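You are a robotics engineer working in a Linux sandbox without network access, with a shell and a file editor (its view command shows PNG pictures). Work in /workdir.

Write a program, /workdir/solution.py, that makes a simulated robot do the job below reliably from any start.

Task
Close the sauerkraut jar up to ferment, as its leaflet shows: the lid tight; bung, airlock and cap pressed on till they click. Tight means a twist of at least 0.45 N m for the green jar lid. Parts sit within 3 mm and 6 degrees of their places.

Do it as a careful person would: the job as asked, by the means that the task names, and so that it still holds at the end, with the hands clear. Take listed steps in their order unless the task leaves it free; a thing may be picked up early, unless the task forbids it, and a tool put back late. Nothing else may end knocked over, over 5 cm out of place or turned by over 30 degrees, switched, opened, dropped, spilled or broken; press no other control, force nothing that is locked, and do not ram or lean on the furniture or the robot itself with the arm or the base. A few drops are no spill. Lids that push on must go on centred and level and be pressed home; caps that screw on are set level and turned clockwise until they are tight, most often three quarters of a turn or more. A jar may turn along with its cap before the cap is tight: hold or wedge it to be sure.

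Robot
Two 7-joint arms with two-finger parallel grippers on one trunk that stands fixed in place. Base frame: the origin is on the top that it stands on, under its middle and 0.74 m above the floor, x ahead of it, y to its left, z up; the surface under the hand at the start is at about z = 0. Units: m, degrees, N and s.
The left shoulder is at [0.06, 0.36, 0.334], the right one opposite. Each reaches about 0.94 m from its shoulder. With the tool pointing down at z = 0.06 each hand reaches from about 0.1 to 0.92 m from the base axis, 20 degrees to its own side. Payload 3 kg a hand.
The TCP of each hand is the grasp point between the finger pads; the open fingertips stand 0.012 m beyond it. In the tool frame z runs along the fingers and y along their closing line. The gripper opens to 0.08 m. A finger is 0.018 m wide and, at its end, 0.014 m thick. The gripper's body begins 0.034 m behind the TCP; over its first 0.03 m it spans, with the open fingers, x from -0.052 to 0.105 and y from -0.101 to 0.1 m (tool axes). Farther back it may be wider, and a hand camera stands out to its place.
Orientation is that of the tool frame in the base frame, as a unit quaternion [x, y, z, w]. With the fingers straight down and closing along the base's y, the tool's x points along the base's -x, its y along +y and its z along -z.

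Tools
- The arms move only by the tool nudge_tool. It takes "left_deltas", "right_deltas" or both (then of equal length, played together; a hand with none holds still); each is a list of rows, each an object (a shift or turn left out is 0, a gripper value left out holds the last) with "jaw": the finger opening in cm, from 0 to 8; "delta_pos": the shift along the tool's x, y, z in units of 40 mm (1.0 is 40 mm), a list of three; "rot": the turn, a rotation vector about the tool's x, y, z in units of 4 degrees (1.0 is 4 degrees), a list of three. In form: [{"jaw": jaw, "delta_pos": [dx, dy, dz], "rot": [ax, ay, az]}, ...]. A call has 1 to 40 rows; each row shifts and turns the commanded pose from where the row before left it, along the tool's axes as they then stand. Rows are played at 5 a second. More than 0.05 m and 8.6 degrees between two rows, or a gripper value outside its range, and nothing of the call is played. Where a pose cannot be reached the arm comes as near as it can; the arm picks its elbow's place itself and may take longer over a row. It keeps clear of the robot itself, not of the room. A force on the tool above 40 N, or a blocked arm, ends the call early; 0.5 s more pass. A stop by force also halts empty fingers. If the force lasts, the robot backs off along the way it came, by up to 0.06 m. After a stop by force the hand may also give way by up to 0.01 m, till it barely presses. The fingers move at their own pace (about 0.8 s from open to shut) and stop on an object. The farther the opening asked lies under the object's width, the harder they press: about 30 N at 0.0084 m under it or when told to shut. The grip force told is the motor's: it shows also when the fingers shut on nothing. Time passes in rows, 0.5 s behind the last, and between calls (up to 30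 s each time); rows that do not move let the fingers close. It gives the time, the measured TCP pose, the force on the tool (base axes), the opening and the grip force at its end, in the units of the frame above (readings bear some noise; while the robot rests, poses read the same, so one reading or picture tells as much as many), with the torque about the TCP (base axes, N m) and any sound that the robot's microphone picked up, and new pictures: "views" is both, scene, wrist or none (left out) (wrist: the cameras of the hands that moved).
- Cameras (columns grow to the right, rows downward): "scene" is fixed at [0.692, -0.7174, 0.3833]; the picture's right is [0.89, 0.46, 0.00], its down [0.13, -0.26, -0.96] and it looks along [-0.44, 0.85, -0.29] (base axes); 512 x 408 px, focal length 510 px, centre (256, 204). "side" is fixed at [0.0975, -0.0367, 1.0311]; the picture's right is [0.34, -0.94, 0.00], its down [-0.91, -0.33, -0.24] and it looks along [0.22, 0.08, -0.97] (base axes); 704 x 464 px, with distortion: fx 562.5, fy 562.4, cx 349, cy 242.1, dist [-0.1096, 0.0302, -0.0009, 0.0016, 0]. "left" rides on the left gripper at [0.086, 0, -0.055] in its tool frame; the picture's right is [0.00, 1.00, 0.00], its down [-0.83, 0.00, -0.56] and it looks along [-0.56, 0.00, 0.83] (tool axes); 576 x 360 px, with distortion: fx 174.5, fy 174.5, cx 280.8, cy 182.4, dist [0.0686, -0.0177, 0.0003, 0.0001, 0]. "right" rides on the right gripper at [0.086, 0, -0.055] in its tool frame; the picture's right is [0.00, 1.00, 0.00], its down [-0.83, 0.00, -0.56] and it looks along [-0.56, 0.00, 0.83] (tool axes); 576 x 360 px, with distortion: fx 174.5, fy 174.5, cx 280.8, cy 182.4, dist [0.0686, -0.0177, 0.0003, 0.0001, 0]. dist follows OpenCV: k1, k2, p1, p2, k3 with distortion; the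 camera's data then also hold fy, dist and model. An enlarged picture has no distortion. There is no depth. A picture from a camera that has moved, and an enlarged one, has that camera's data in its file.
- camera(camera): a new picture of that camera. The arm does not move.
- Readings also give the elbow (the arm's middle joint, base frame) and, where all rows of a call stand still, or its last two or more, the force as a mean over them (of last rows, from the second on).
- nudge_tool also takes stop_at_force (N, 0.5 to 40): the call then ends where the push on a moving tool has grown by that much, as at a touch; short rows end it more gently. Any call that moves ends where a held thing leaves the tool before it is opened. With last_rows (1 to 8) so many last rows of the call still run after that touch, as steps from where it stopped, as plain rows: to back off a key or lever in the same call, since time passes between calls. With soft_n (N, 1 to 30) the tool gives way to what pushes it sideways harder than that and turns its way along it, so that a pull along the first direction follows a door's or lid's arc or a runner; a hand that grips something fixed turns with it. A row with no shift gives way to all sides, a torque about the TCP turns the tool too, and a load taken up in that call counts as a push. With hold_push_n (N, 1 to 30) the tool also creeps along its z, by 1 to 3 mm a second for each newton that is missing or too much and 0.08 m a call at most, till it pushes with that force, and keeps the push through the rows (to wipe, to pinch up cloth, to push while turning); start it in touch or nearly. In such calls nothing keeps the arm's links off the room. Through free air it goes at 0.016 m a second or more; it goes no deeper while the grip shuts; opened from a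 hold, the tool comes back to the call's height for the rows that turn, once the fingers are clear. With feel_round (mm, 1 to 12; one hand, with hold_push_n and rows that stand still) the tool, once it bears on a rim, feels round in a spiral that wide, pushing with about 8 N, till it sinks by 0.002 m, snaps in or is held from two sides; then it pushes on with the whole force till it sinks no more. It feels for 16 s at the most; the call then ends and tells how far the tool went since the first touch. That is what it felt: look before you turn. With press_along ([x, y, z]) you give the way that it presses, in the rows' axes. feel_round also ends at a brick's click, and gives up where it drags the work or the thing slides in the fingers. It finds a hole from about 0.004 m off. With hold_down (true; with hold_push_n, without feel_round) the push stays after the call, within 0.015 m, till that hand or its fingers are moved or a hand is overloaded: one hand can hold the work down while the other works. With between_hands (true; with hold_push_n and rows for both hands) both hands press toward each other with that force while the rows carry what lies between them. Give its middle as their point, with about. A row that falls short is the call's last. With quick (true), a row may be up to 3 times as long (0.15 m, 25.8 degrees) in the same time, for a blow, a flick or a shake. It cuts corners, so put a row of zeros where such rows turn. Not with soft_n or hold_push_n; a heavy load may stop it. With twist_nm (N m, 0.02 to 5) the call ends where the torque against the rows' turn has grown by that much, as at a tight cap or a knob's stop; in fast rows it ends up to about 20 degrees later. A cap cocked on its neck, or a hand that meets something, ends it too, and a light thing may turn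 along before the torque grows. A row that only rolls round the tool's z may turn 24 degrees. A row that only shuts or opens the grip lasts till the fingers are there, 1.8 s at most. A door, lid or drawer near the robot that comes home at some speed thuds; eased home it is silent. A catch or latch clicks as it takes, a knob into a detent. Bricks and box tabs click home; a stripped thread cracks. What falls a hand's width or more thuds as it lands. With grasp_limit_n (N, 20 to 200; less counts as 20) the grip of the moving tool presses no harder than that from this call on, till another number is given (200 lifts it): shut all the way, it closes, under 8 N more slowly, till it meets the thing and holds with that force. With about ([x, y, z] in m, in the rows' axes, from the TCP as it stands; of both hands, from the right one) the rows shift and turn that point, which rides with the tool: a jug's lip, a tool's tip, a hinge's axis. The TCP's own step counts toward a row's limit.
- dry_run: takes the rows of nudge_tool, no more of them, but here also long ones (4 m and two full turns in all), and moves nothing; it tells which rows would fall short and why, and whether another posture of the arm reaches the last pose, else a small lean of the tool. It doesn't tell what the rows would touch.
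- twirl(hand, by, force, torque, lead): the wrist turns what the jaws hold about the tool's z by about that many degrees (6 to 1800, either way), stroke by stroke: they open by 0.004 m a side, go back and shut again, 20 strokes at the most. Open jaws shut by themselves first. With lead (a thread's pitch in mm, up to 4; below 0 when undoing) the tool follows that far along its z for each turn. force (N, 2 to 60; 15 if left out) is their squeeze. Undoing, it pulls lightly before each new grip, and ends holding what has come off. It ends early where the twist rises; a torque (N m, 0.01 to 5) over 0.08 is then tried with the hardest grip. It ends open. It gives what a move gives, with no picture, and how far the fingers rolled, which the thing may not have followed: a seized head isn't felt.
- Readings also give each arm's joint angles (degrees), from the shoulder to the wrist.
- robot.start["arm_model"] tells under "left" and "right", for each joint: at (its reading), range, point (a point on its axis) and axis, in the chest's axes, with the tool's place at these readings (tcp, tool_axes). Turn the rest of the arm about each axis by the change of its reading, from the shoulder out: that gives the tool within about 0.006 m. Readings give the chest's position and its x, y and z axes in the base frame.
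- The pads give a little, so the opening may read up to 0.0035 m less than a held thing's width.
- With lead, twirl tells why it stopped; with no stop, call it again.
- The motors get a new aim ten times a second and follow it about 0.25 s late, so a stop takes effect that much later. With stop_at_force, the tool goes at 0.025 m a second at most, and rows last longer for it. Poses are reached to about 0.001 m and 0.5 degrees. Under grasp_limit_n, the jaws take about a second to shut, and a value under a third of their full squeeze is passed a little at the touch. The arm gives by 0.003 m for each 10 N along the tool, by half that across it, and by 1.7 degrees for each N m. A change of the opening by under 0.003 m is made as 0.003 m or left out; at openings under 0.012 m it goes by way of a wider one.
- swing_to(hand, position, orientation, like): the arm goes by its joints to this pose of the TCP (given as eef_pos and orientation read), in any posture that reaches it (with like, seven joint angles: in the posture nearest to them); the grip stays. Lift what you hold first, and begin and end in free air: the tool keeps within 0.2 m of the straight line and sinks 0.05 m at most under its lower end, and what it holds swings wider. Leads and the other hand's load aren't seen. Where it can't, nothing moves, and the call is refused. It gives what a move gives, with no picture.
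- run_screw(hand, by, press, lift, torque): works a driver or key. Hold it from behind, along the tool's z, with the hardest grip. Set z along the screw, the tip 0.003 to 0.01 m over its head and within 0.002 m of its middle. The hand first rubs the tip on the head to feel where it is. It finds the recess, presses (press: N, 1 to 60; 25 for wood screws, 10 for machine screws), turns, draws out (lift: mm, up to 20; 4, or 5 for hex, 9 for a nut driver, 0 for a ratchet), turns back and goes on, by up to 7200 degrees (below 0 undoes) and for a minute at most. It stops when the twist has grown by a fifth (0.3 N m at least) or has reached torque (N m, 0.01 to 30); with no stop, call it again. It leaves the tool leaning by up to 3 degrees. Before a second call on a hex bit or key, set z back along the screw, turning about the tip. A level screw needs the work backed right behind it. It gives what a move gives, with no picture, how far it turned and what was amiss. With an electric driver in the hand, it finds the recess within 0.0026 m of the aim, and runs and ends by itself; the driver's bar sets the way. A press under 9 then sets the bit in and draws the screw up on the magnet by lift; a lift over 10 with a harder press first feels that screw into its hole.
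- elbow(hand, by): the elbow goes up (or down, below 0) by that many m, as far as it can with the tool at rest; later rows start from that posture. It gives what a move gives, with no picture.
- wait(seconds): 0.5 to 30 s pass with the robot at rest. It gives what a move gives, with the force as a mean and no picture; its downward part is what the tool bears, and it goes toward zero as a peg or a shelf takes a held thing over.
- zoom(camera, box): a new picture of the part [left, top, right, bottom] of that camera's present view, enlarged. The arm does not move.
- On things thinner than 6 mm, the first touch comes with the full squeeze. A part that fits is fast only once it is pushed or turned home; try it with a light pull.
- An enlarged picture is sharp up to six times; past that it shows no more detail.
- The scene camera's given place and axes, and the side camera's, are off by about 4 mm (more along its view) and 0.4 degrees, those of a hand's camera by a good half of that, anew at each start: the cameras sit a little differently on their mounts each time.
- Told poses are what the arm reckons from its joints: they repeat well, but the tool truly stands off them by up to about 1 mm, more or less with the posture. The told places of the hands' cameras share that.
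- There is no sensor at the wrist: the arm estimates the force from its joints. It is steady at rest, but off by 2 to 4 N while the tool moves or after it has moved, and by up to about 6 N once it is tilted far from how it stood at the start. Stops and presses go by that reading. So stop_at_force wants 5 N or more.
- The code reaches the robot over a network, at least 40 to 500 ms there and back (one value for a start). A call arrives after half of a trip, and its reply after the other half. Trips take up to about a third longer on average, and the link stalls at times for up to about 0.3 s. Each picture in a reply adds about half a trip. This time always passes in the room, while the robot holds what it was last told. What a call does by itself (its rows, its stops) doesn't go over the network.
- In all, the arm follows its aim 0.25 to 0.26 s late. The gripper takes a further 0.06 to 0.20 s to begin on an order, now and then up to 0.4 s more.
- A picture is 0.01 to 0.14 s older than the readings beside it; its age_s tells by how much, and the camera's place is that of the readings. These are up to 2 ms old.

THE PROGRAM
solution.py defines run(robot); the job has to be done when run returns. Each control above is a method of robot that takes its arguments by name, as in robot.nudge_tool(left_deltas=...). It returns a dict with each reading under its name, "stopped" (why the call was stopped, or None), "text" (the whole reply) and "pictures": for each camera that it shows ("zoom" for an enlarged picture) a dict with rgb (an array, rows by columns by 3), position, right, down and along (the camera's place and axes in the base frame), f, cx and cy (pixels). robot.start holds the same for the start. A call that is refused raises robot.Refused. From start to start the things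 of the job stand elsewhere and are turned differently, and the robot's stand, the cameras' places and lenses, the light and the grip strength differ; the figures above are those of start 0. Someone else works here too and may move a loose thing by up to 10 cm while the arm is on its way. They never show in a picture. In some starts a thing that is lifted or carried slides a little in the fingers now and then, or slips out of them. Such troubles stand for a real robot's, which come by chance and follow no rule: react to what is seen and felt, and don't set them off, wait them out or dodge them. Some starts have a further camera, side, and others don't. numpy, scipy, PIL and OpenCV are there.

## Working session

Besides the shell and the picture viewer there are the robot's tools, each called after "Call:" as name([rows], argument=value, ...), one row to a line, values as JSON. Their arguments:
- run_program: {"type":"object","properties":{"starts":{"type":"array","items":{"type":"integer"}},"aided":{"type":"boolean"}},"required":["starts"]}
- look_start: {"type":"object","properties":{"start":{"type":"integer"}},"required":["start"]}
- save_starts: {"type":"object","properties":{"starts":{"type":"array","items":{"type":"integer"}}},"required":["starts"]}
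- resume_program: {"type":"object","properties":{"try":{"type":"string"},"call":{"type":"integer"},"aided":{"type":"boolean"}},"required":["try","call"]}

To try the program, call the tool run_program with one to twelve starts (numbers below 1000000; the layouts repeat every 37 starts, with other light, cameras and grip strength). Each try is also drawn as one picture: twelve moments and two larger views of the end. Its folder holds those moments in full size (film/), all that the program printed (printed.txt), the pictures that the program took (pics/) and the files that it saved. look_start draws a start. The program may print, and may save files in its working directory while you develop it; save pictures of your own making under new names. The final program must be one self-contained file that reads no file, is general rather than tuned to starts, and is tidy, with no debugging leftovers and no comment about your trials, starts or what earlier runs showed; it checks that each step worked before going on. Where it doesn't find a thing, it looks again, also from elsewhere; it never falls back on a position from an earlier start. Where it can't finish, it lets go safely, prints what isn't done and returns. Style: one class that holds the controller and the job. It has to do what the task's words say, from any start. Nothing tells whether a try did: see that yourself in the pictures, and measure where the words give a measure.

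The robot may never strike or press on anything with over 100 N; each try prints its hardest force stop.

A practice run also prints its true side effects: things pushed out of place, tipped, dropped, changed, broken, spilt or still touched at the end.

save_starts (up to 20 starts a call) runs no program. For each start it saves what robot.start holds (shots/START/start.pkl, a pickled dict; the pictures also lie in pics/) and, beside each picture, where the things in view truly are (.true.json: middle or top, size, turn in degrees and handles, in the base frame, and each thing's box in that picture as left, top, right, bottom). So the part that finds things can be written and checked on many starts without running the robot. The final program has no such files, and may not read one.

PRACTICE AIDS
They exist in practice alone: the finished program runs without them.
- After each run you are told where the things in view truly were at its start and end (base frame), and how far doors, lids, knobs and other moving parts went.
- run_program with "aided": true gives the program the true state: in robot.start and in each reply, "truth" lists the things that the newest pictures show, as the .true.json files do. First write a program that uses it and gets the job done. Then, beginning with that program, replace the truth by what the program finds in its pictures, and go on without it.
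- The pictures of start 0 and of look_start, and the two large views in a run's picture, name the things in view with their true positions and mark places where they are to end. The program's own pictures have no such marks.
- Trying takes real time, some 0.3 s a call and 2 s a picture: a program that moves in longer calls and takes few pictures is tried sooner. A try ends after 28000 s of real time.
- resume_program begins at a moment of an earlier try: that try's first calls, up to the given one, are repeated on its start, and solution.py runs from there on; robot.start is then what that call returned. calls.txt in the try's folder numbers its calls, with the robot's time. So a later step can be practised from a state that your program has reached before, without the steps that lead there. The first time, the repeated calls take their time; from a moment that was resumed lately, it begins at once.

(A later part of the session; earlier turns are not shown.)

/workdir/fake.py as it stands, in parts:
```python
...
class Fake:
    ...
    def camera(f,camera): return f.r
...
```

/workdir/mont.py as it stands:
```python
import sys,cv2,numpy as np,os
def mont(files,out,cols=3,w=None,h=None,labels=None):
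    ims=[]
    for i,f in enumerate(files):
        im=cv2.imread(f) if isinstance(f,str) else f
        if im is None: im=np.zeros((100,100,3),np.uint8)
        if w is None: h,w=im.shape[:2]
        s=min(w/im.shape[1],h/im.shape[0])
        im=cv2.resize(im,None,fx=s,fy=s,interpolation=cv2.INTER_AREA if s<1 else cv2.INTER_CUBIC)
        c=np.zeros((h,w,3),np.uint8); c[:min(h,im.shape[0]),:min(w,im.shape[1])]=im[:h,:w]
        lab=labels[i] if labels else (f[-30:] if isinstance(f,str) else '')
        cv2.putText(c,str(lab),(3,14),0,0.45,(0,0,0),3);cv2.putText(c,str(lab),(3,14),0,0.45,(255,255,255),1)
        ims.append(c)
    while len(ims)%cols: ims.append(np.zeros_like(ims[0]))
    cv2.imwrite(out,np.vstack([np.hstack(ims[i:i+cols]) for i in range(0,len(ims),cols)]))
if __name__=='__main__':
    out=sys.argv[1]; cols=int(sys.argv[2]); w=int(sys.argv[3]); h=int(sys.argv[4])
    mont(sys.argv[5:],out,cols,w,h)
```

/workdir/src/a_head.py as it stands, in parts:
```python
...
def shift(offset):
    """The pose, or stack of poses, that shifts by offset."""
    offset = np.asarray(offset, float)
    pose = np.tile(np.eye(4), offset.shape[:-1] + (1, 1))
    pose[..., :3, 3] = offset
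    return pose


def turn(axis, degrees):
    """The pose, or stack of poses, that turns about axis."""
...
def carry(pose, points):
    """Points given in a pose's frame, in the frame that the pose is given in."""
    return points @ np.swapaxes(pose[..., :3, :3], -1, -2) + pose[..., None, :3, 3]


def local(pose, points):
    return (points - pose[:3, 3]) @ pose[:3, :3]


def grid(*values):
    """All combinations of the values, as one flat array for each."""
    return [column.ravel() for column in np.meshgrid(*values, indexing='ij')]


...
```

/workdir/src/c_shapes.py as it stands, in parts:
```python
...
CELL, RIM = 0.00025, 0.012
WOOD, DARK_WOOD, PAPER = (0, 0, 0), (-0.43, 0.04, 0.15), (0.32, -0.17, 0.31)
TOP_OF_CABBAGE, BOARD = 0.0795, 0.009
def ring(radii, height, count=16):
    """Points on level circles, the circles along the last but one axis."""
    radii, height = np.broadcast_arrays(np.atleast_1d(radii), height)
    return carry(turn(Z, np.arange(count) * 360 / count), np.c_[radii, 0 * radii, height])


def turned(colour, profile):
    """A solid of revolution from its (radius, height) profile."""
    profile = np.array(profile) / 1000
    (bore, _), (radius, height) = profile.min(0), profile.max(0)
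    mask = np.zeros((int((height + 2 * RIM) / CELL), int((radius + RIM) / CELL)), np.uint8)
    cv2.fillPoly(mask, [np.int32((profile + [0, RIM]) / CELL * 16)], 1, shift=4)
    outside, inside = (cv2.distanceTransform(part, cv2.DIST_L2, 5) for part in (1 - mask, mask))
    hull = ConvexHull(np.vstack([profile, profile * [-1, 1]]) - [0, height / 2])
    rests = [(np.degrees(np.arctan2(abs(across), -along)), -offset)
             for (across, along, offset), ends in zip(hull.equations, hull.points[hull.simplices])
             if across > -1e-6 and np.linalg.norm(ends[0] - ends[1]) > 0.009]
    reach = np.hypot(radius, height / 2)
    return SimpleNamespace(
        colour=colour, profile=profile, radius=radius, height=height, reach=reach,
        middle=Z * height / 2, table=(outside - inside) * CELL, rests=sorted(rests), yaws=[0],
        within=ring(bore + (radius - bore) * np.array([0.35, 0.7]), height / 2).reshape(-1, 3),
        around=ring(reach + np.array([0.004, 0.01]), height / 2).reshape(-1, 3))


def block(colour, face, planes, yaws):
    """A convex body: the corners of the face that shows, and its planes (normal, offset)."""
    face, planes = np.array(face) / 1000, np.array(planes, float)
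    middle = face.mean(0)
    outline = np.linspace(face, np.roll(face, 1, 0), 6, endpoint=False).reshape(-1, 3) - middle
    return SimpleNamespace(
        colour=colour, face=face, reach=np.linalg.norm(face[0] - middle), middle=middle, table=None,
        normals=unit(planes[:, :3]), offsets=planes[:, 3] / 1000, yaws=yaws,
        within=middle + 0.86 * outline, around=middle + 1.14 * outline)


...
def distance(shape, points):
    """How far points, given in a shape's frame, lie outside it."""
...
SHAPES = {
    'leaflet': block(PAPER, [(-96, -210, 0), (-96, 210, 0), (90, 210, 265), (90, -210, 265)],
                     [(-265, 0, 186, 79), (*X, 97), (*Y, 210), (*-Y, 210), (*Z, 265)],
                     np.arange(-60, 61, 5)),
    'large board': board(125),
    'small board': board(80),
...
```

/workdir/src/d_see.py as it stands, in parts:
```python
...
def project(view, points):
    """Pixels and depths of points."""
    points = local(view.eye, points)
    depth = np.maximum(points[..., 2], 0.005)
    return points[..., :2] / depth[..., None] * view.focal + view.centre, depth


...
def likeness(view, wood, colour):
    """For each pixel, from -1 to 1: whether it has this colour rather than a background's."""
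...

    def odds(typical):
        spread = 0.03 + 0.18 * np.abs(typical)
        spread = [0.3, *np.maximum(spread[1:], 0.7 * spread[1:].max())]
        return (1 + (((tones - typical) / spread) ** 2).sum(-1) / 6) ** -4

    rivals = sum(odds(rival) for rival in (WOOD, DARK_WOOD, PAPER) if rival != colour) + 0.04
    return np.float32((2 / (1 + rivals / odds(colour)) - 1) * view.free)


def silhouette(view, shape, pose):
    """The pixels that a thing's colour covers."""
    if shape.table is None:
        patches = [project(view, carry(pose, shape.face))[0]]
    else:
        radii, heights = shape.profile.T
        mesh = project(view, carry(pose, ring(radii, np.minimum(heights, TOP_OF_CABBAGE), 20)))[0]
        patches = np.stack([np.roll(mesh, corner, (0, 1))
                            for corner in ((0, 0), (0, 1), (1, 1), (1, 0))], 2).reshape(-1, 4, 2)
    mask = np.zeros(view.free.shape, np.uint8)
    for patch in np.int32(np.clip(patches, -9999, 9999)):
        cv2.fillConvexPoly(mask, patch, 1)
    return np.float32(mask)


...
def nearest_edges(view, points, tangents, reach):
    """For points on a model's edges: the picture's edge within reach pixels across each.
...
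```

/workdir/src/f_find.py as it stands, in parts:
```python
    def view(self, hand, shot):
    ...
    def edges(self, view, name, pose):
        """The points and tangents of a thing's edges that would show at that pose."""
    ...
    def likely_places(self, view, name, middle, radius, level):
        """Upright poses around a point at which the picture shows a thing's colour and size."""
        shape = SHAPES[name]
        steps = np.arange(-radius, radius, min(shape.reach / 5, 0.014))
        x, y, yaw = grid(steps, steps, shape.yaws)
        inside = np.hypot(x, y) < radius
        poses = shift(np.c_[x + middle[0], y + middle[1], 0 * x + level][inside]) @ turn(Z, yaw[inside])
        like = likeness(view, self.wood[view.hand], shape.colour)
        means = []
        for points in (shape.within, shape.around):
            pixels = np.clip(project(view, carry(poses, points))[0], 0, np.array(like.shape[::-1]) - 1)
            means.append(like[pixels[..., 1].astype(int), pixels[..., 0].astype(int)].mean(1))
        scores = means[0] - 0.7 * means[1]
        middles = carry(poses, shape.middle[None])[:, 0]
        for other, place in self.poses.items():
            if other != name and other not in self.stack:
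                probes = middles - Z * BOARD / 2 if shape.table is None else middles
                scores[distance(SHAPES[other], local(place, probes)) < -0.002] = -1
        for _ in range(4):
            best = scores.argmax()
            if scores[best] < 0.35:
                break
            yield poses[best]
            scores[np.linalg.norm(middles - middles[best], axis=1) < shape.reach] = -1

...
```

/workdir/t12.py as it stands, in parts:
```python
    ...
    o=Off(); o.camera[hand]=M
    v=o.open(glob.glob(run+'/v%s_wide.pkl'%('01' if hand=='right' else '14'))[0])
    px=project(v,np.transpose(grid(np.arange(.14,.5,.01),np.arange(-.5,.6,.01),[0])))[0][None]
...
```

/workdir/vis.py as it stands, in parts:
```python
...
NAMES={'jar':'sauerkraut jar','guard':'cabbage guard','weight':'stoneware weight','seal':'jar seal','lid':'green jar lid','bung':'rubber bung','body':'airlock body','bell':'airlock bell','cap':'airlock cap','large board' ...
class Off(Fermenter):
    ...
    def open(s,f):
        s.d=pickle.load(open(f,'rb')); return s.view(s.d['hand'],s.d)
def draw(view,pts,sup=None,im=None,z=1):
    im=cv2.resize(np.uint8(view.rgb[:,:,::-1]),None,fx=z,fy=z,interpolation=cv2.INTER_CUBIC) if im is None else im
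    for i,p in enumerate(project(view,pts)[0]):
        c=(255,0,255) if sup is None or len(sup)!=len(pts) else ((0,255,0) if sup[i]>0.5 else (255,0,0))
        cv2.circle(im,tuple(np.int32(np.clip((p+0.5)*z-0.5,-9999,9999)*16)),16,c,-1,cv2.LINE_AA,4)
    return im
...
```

View /workdir/m.png

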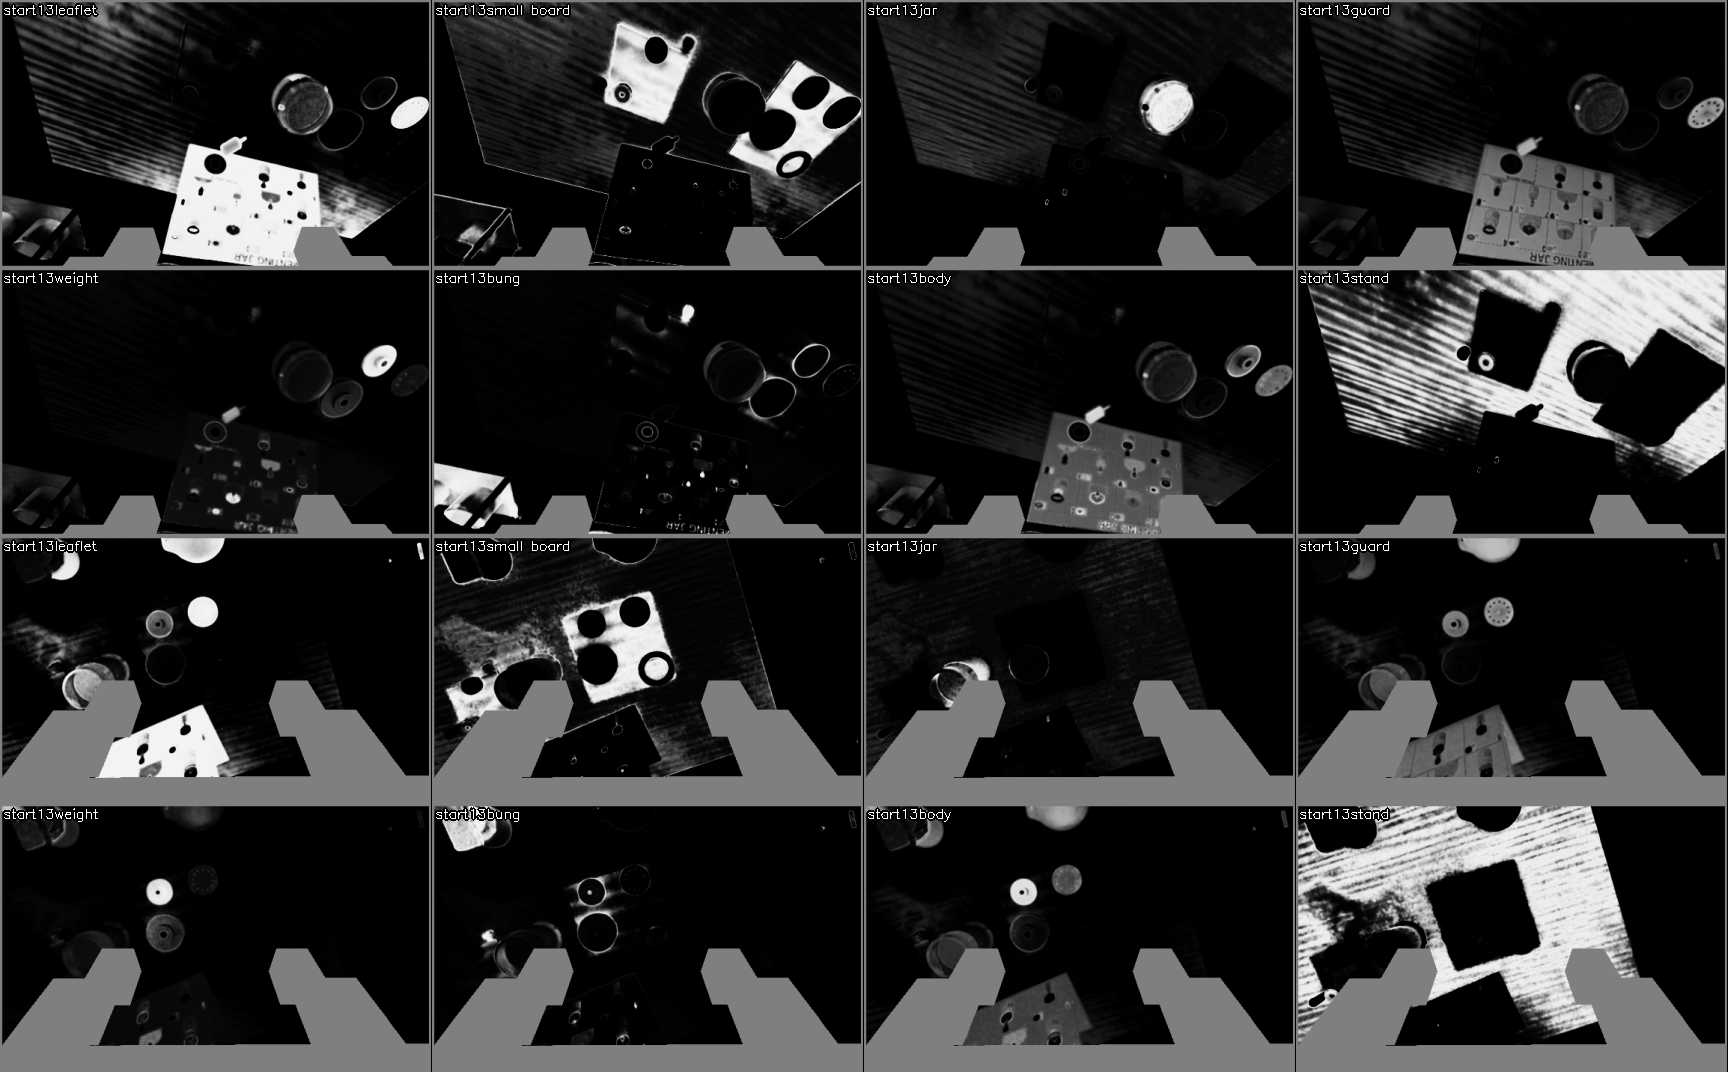

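```bash
cd /workdir; python - <<'E'
s=open('src/d_see.py').read()
i=s.index('    def odds(typical):'); j=s.index('def silhouette')
s=s[:i]+'''    def odds(typical):
        spread = 0.03 + 0.16 * np.abs(typical)
        spread = [0.3, *np.maximum(spread[1:], 0.7 * spread[1:].max())]
        return sum(share * (1 + (((tones - tone) / spread) ** 2).sum(-1) / 6) ** -4
                   for share, tone in zip((1, 0.4), np.linspace(typical, GLARE, 5)))

    rivals = sum(odds(rival) for rival in (WOOD, DARK_WOOD, PAPER) if rival != colour) + 0.04
    return np.float32((2 / (1 + rivals / odds(colour)) - 1) * view.free)


'''+s[j:]
open('src/d_see.py','w').write(s)
s=open('src/c_shapes.py').read()
s=s.replace("WOOD, DARK_WOOD, PAPER = (0, 0, 0), (-0.43, 0.04, 0.15), (0.32, -0.17, 0.31)","WOOD, DARK_WOOD = (0, 0, 0), (-0.43, 0.04, 0.15)\nPAPER, GLARE = (0.32, -0.17, 0.31), (0.8, -0.2, 0.38)")
s=s.replace('''    reach = np.hypot(radius, height / 2)
''','''    reach, level = np.hypot(radius, height / 2), height * 0.6
''').replace('''        middle=Z * height / 2, table=(outside - inside) * CELL, rests=sorted(rests), yaws=[0],
        within=ring(bore + (radius - bore) * np.array([0.35, 0.7]), height / 2).reshape(-1, 3),
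        around=ring(reach + np.array([0.004, 0.01]), height / 2).reshape(-1, 3))''','''        middle=Z * height / 2, table=(outside - inside) * CELL, rests=sorted(rests),
        spacing=max((radius - bore) / 5, 0.003), yaws=[0],
        within=ring(bore + (radius - bore) * np.array([0.35, 0.7]), level).reshape(-1, 3),
        around=ring(reach + np.array([0.004, 0.01]), level).reshape(-1, 3))''').replace("offsets=planes[:, 3] / 1000, yaws=yaws,","offsets=planes[:, 3] / 1000, spacing=0.012, yaws=yaws,")
open('src/c_shapes.py','w').write(s)
s=open('src/f_find.py').read()
i=s.index("        steps = np.arange(-radius"); j=s.index("        middles = carry(poses")
s=s[:i]+'''        x, y, yaw = grid(*[np.arange(-radius, radius, shape.spacing)] * 2, shape.yaws)
        near = np.hypot(x, y) < radius
        poses = shift(np.c_[x + middle[0], y + middle[1], 0 * x + level][near]) @ turn(Z, yaw[near])
        like, scores = likeness(view, self.wood[view.hand], shape.colour), 0
        for points, sign in ((shape.within, 1), (shape.around, -1)):
            pixels = np.clip(project(view, carry(poses, points))[0], 0, np.array(like.shape[::-1]) - 1)
            values = np.where(view.free > 0, like, -0.6)[tuple(pixels.astype(int).T[::-1])]
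            scores = scores + sign * values.mean(0) / 2
'''+s[j:]
s=s.replace("if scores[best] < 0.35:","if scores[best] < 0.25:")
open('src/f_find.py','w').write(s)
E
python t12.py 12
```

```text
{'jar': [[0.0, 0.059], [90.0, 0.054], [105.627, 0.06], [180.0, 0.059]], 'lid': [[0.0, 0.018], [90.0, 0.05], [150.602, 0.028], [180.0, 0.018]], 'seal': [[0.0, 0.006], [180.0, 0.006]], 'guard': [[0.0, 0.018], [138.871, 0.015]], 'weight': [[0.0, 0.014], [90.0, 0.034], [140.194, 0.019], [180.0, 0.014]], 'cap': [[0.0, 0.006], [90.0, 0.021], [180.0, 0.006]], 'bell': [[0.0, 0.018], [90.0, 0.01], [180.0, 0.018]], 'bung': [[0.0, 0.012], [67.341, 0.012], [90.0, 0.013], [180.0, 0.012]], 'body': [[59.184, 0.022], [90.0, 0.018], [180.0, 0.038]], 'stand': [[0.0, 0.012], [90.0, 0.019], [180.0, 0.012]]}
start13 r leaflet:13 large board?381,105 small board:9 jar:9 lid?24 seal? guard?467 weight?377 cap: bell:1 bung:1,245,252,297 body:14 stand?[ 0.4  -0.23],[0.41 0.08],[0.26 0.08],[ 0.49 -0.05]
start13 l leaflet:19,683,293 large board:11 small board?394,542 jar:7 lid:0 seal: guard:9,154,123,170 weight:2 cap? bell? bung?255,352,339,351 body?377,567,563,447 stand?[0.48 0.21],[0.49 0.03],[0.48 0.18],[0.39 0.09]
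start2 r leaflet:26 large board?[ 0.34 -0.1 ],[0.37 0.13] small board:3 jar:8,543,465 lid? seal? guard?407 weight?229 cap:1 bell:1,190,199 bung:3 body:9 stand?[ 0.34 -0.19],[ 0.27 -0.05],[0.32 0.14],[ 0.21 -0.39]
start2 l leaflet:30,373,646,692 large board:10 small board?587 jar:17 lid:0 seal:5 guard:9,177,137 weight:1 cap? bell?247 bung? body?239,398,87 stand?[0.42 0.45],[0.46 0.05],[0.47 0.22],[0.32 0.05]
start21 r leaflet:17 large board?381 small board:4,276 jar:7 lid? seal? guard?619 weight?490 cap:4 bell:2 bung:3,187 body:16 stand?[ 0.41 -0.23],[0.41 0.08],[ 0.31 -0.08],[0.51 0.09]
start21 l leaflet:18,696,330,734 large board:18 small board? jar:6 lid:1 seal: guard:5,161,189 weight:1,224 cap? bell? bung?331 body?685,668,639,600 stand?[0.52 0.21],[0.37 0.09],[0.51 0.1 ],[0.5  0.02]
start28 r leaflet:17 large board?[ 0.19 -0.26] small board:7 jar:12 lid?35 seal? guard?429 weight? cap:2 bell:2 bung:2,126,344 body:16 stand?[ 0.14 -0.2 ],[0.35 0.03],[0.22 0.05],[ 0.26 -0.28]
start28 l leaflet:404,112 large board:22 small board? jar?38 lid:27 seal: guard:287 weight: cap?403 bell? bung? body?331,431,469 stand?[0.36 0.33],[0.39 0.07],[0.62 0.14],[0.35 0.04]
start34 r leaflet:19 large board?465 small board:4 jar?25 lid? seal? guard?547 weight?412 cap:1 bell:4,186 bung:6 body:7 stand?[ 0.31 -0.08],[ 0.36 -0.1 ],[ 0.38 -0.01],[0.31 0.06]
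start34 l leaflet:20,315,628,641 large board:6,205,385 small board?24,276 jar:18 lid:5 seal:6 guard:130,13,145 weight:0 cap? bell? bung:7 body?401,524,38,439 stand?[0.4  0.53],[0.46 0.06],[0.18 0.41],[0.34 0.52]
start8 r leaflet:29 large board?374,98 small board:1 jar:14 lid?22 seal? guard?545 weight?382 cap:2 bell:2,18 bung:2,383 body:8 stand?[ 0.35 -0.22],[ 0.26 -0.08],[0.34 0.07],[ 0.29 -0.08]
start8 l leaflet:20,700,308,640 large board:32,176 small board?462 jar?11 lid:0 seal:5 guard:212,8,181 weight:1 cap? bell? bung?517 body?404 stand?[0.46 0.28],[0.44 0.08],[0.52 0.24],[0.38 0.08]
```

```bash
cd /workdir; python - <<'E'
s=open('src/f_find.py').read()
i=s.index("        for other, place in self.poses.items():\n            if other != name and other not"); j=s.index("        for _ in range(4):")
s=s[:i]+'''        probes = middles * [1, 1, 0] + Z * (level + BOARD * (0.5 if 'board' in name else 1.2))
        for other, place in self.poses.items():
            if other not in self.stack:
                scores[distance(SHAPES[other], local(place, probes)) < -0.002] = -1
'''+s[j:]
open('src/f_find.py','w').write(s)
E
cat > t13.py <<'E'
from vis import *
mounts,poses=pickle.load(open('ba.pkl','rb'))
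ims=[]
for (run,hand),M in list(mounts.items())[:8:2]+list(mounts.items())[1:4:2]:
    o=Off(); o.camera[hand]=M
    v=o.open(glob.glob(run+'/v%s_wide.pkl'%('01' if hand=='right' else '14'))[0]); im=None
    for n in('leaflet','large board','small board'):
        t=o.d['truth'].get(NAMES[n])
        if not t: continue
        p=shift([*t['centre'][:2],0])@turn(Z,t['yaw']+90)
        if p[0,0]<0: p=p@turn(Z,180)
        im=draw(v,o.edges(v,n,p)[0],im=im,z=1.5)
    ims.append(im)
mont(ims,'m.png',2,864,537)
E
python t13.py
```

```text
(no output)
```

View /workdir/m.png

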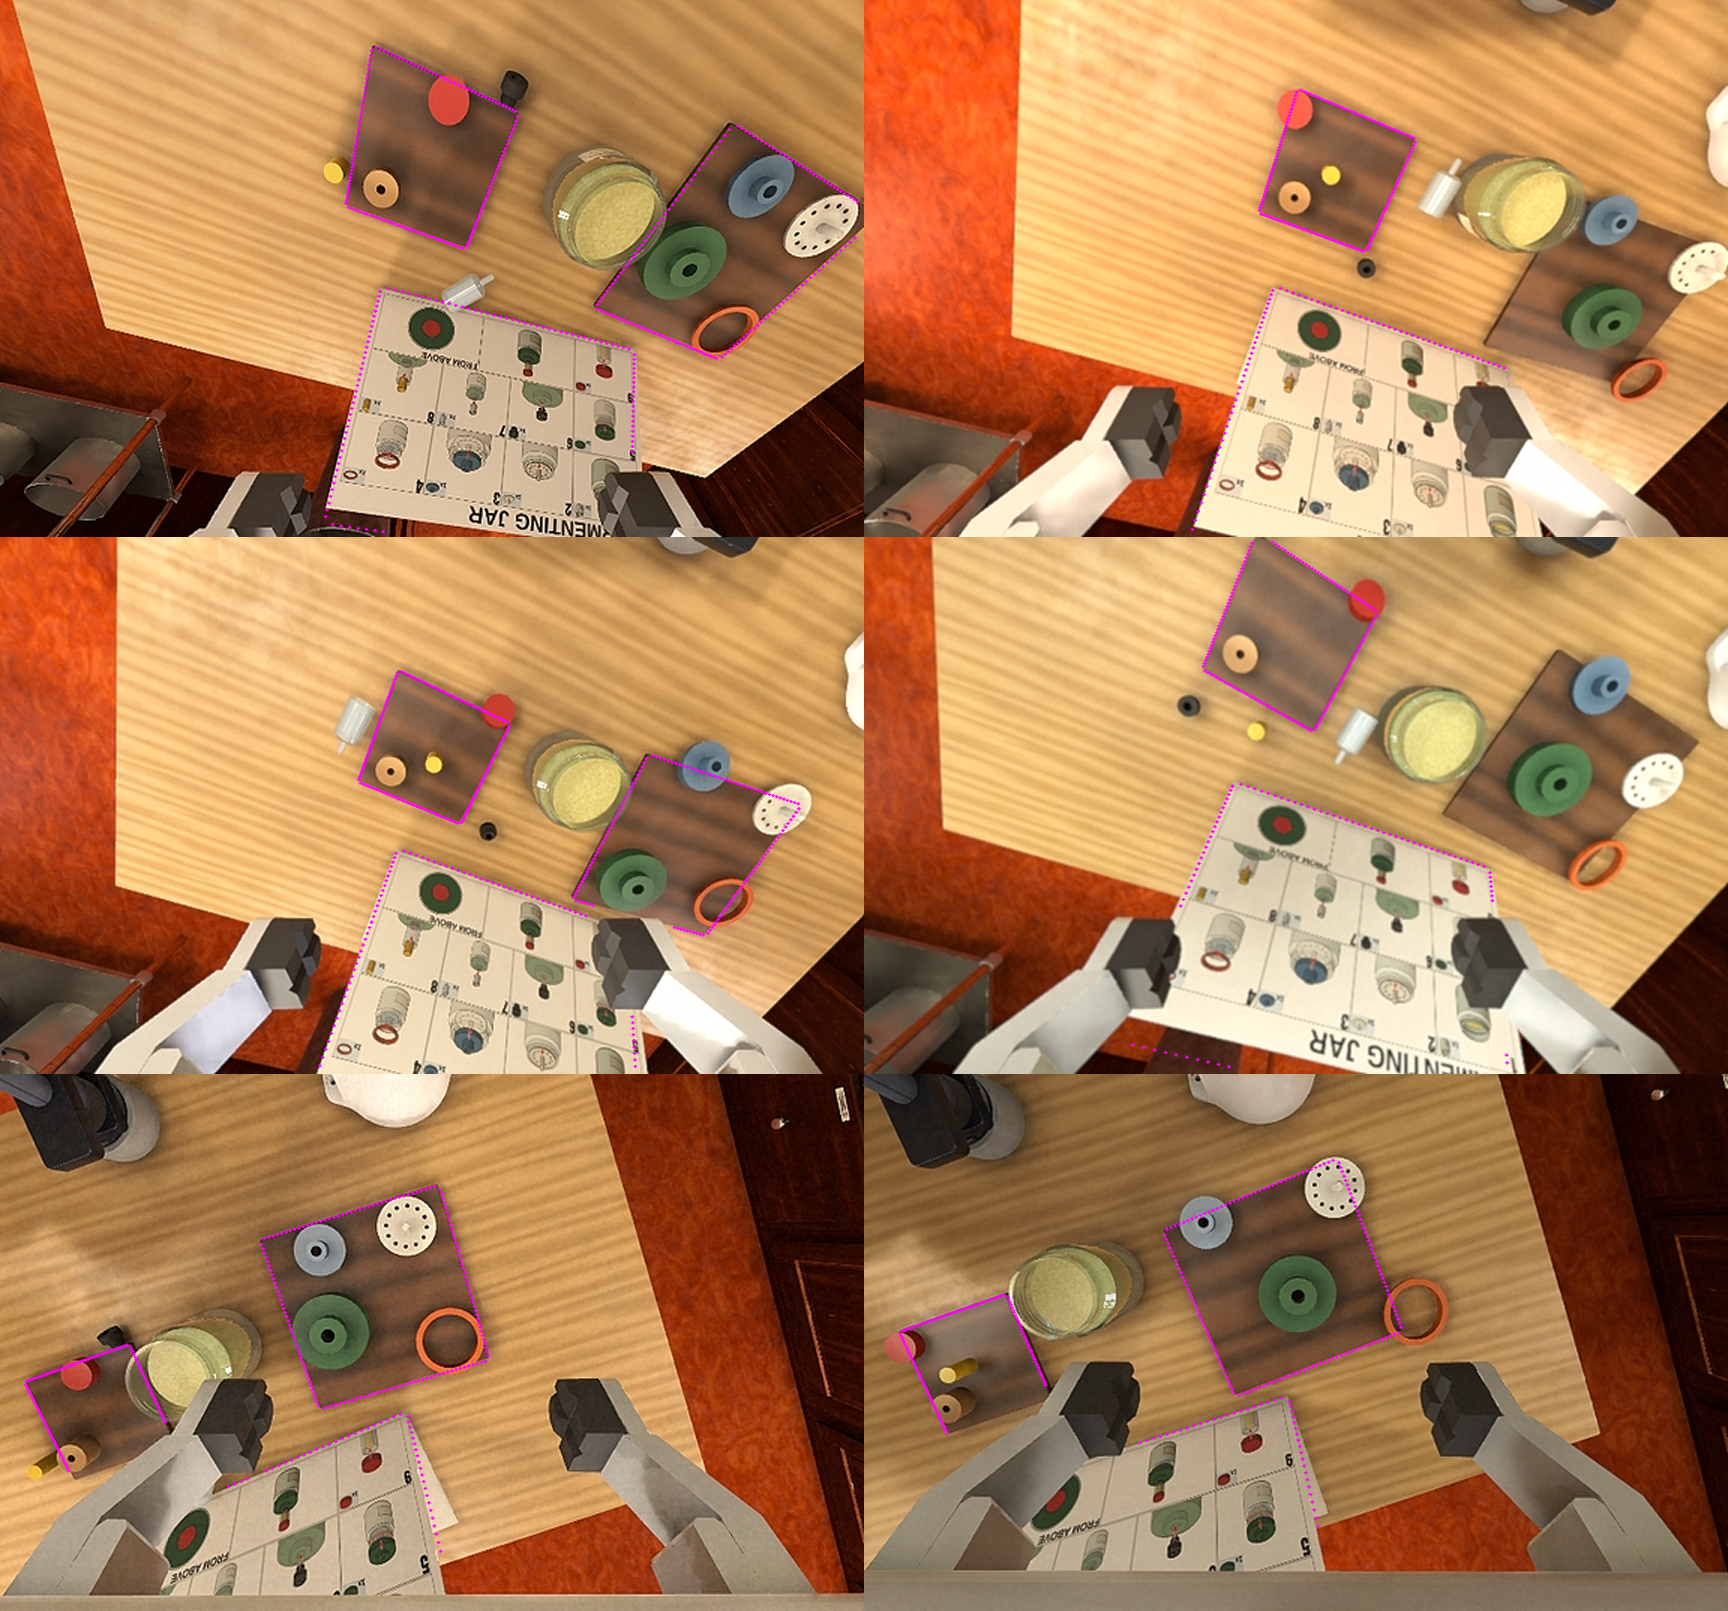

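```bash
cd /workdir; cat > t14.py <<'E'
from vis import *
mounts,poses=pickle.load(open('ba.pkl','rb'))
V=[]
for (run,hand),M in mounts.items():
    o=Off(); o.camera[hand]=M
    v=o.open(glob.glob(run+'/v%s_wide.pkl'%('01' if hand=='right' else '14'))[0])
    t=o.d['truth'][NAMES['leaflet']]; p=shift([*t['centre'][:2],0])@turn(Z,t['yaw']+90)
    if p[0,0]<0: p=p@turn(Z,180)
    V.append((o,v,p))
R=[]
for xt in range(40,98,3):
  for xf in(-98,-96.5,-95):
   for zf in(0,3):
    SHAPES['leaflet'].face=np.array([(xf,-210,zf),(xf,210,zf),(xt,210,265),(xt,-210,265)])/1000
    sc=0
    for o,v,p in V:
        off,cl=nearest_edges(v,*o.edges(v,'leaflet',p),3)[2:]; sc+=(cl*np.exp(-off**2/1.5)).mean()
    R.append((round(sc/12,3),xt,xf,zf))
print(sorted(R)[::-1][:6])
E
python t14.py
```

```text
[(np.float64(0.656), 55, -96.5, 3), (np.float64(0.644), 52, -96.5, 3), (np.float64(0.642), 55, -95, 0), (np.float64(0.642), 55, -96.5, 0), (np.float64(0.637), 52, -95, 0), (np.float64(0.634), 55, -98, 3)]
```

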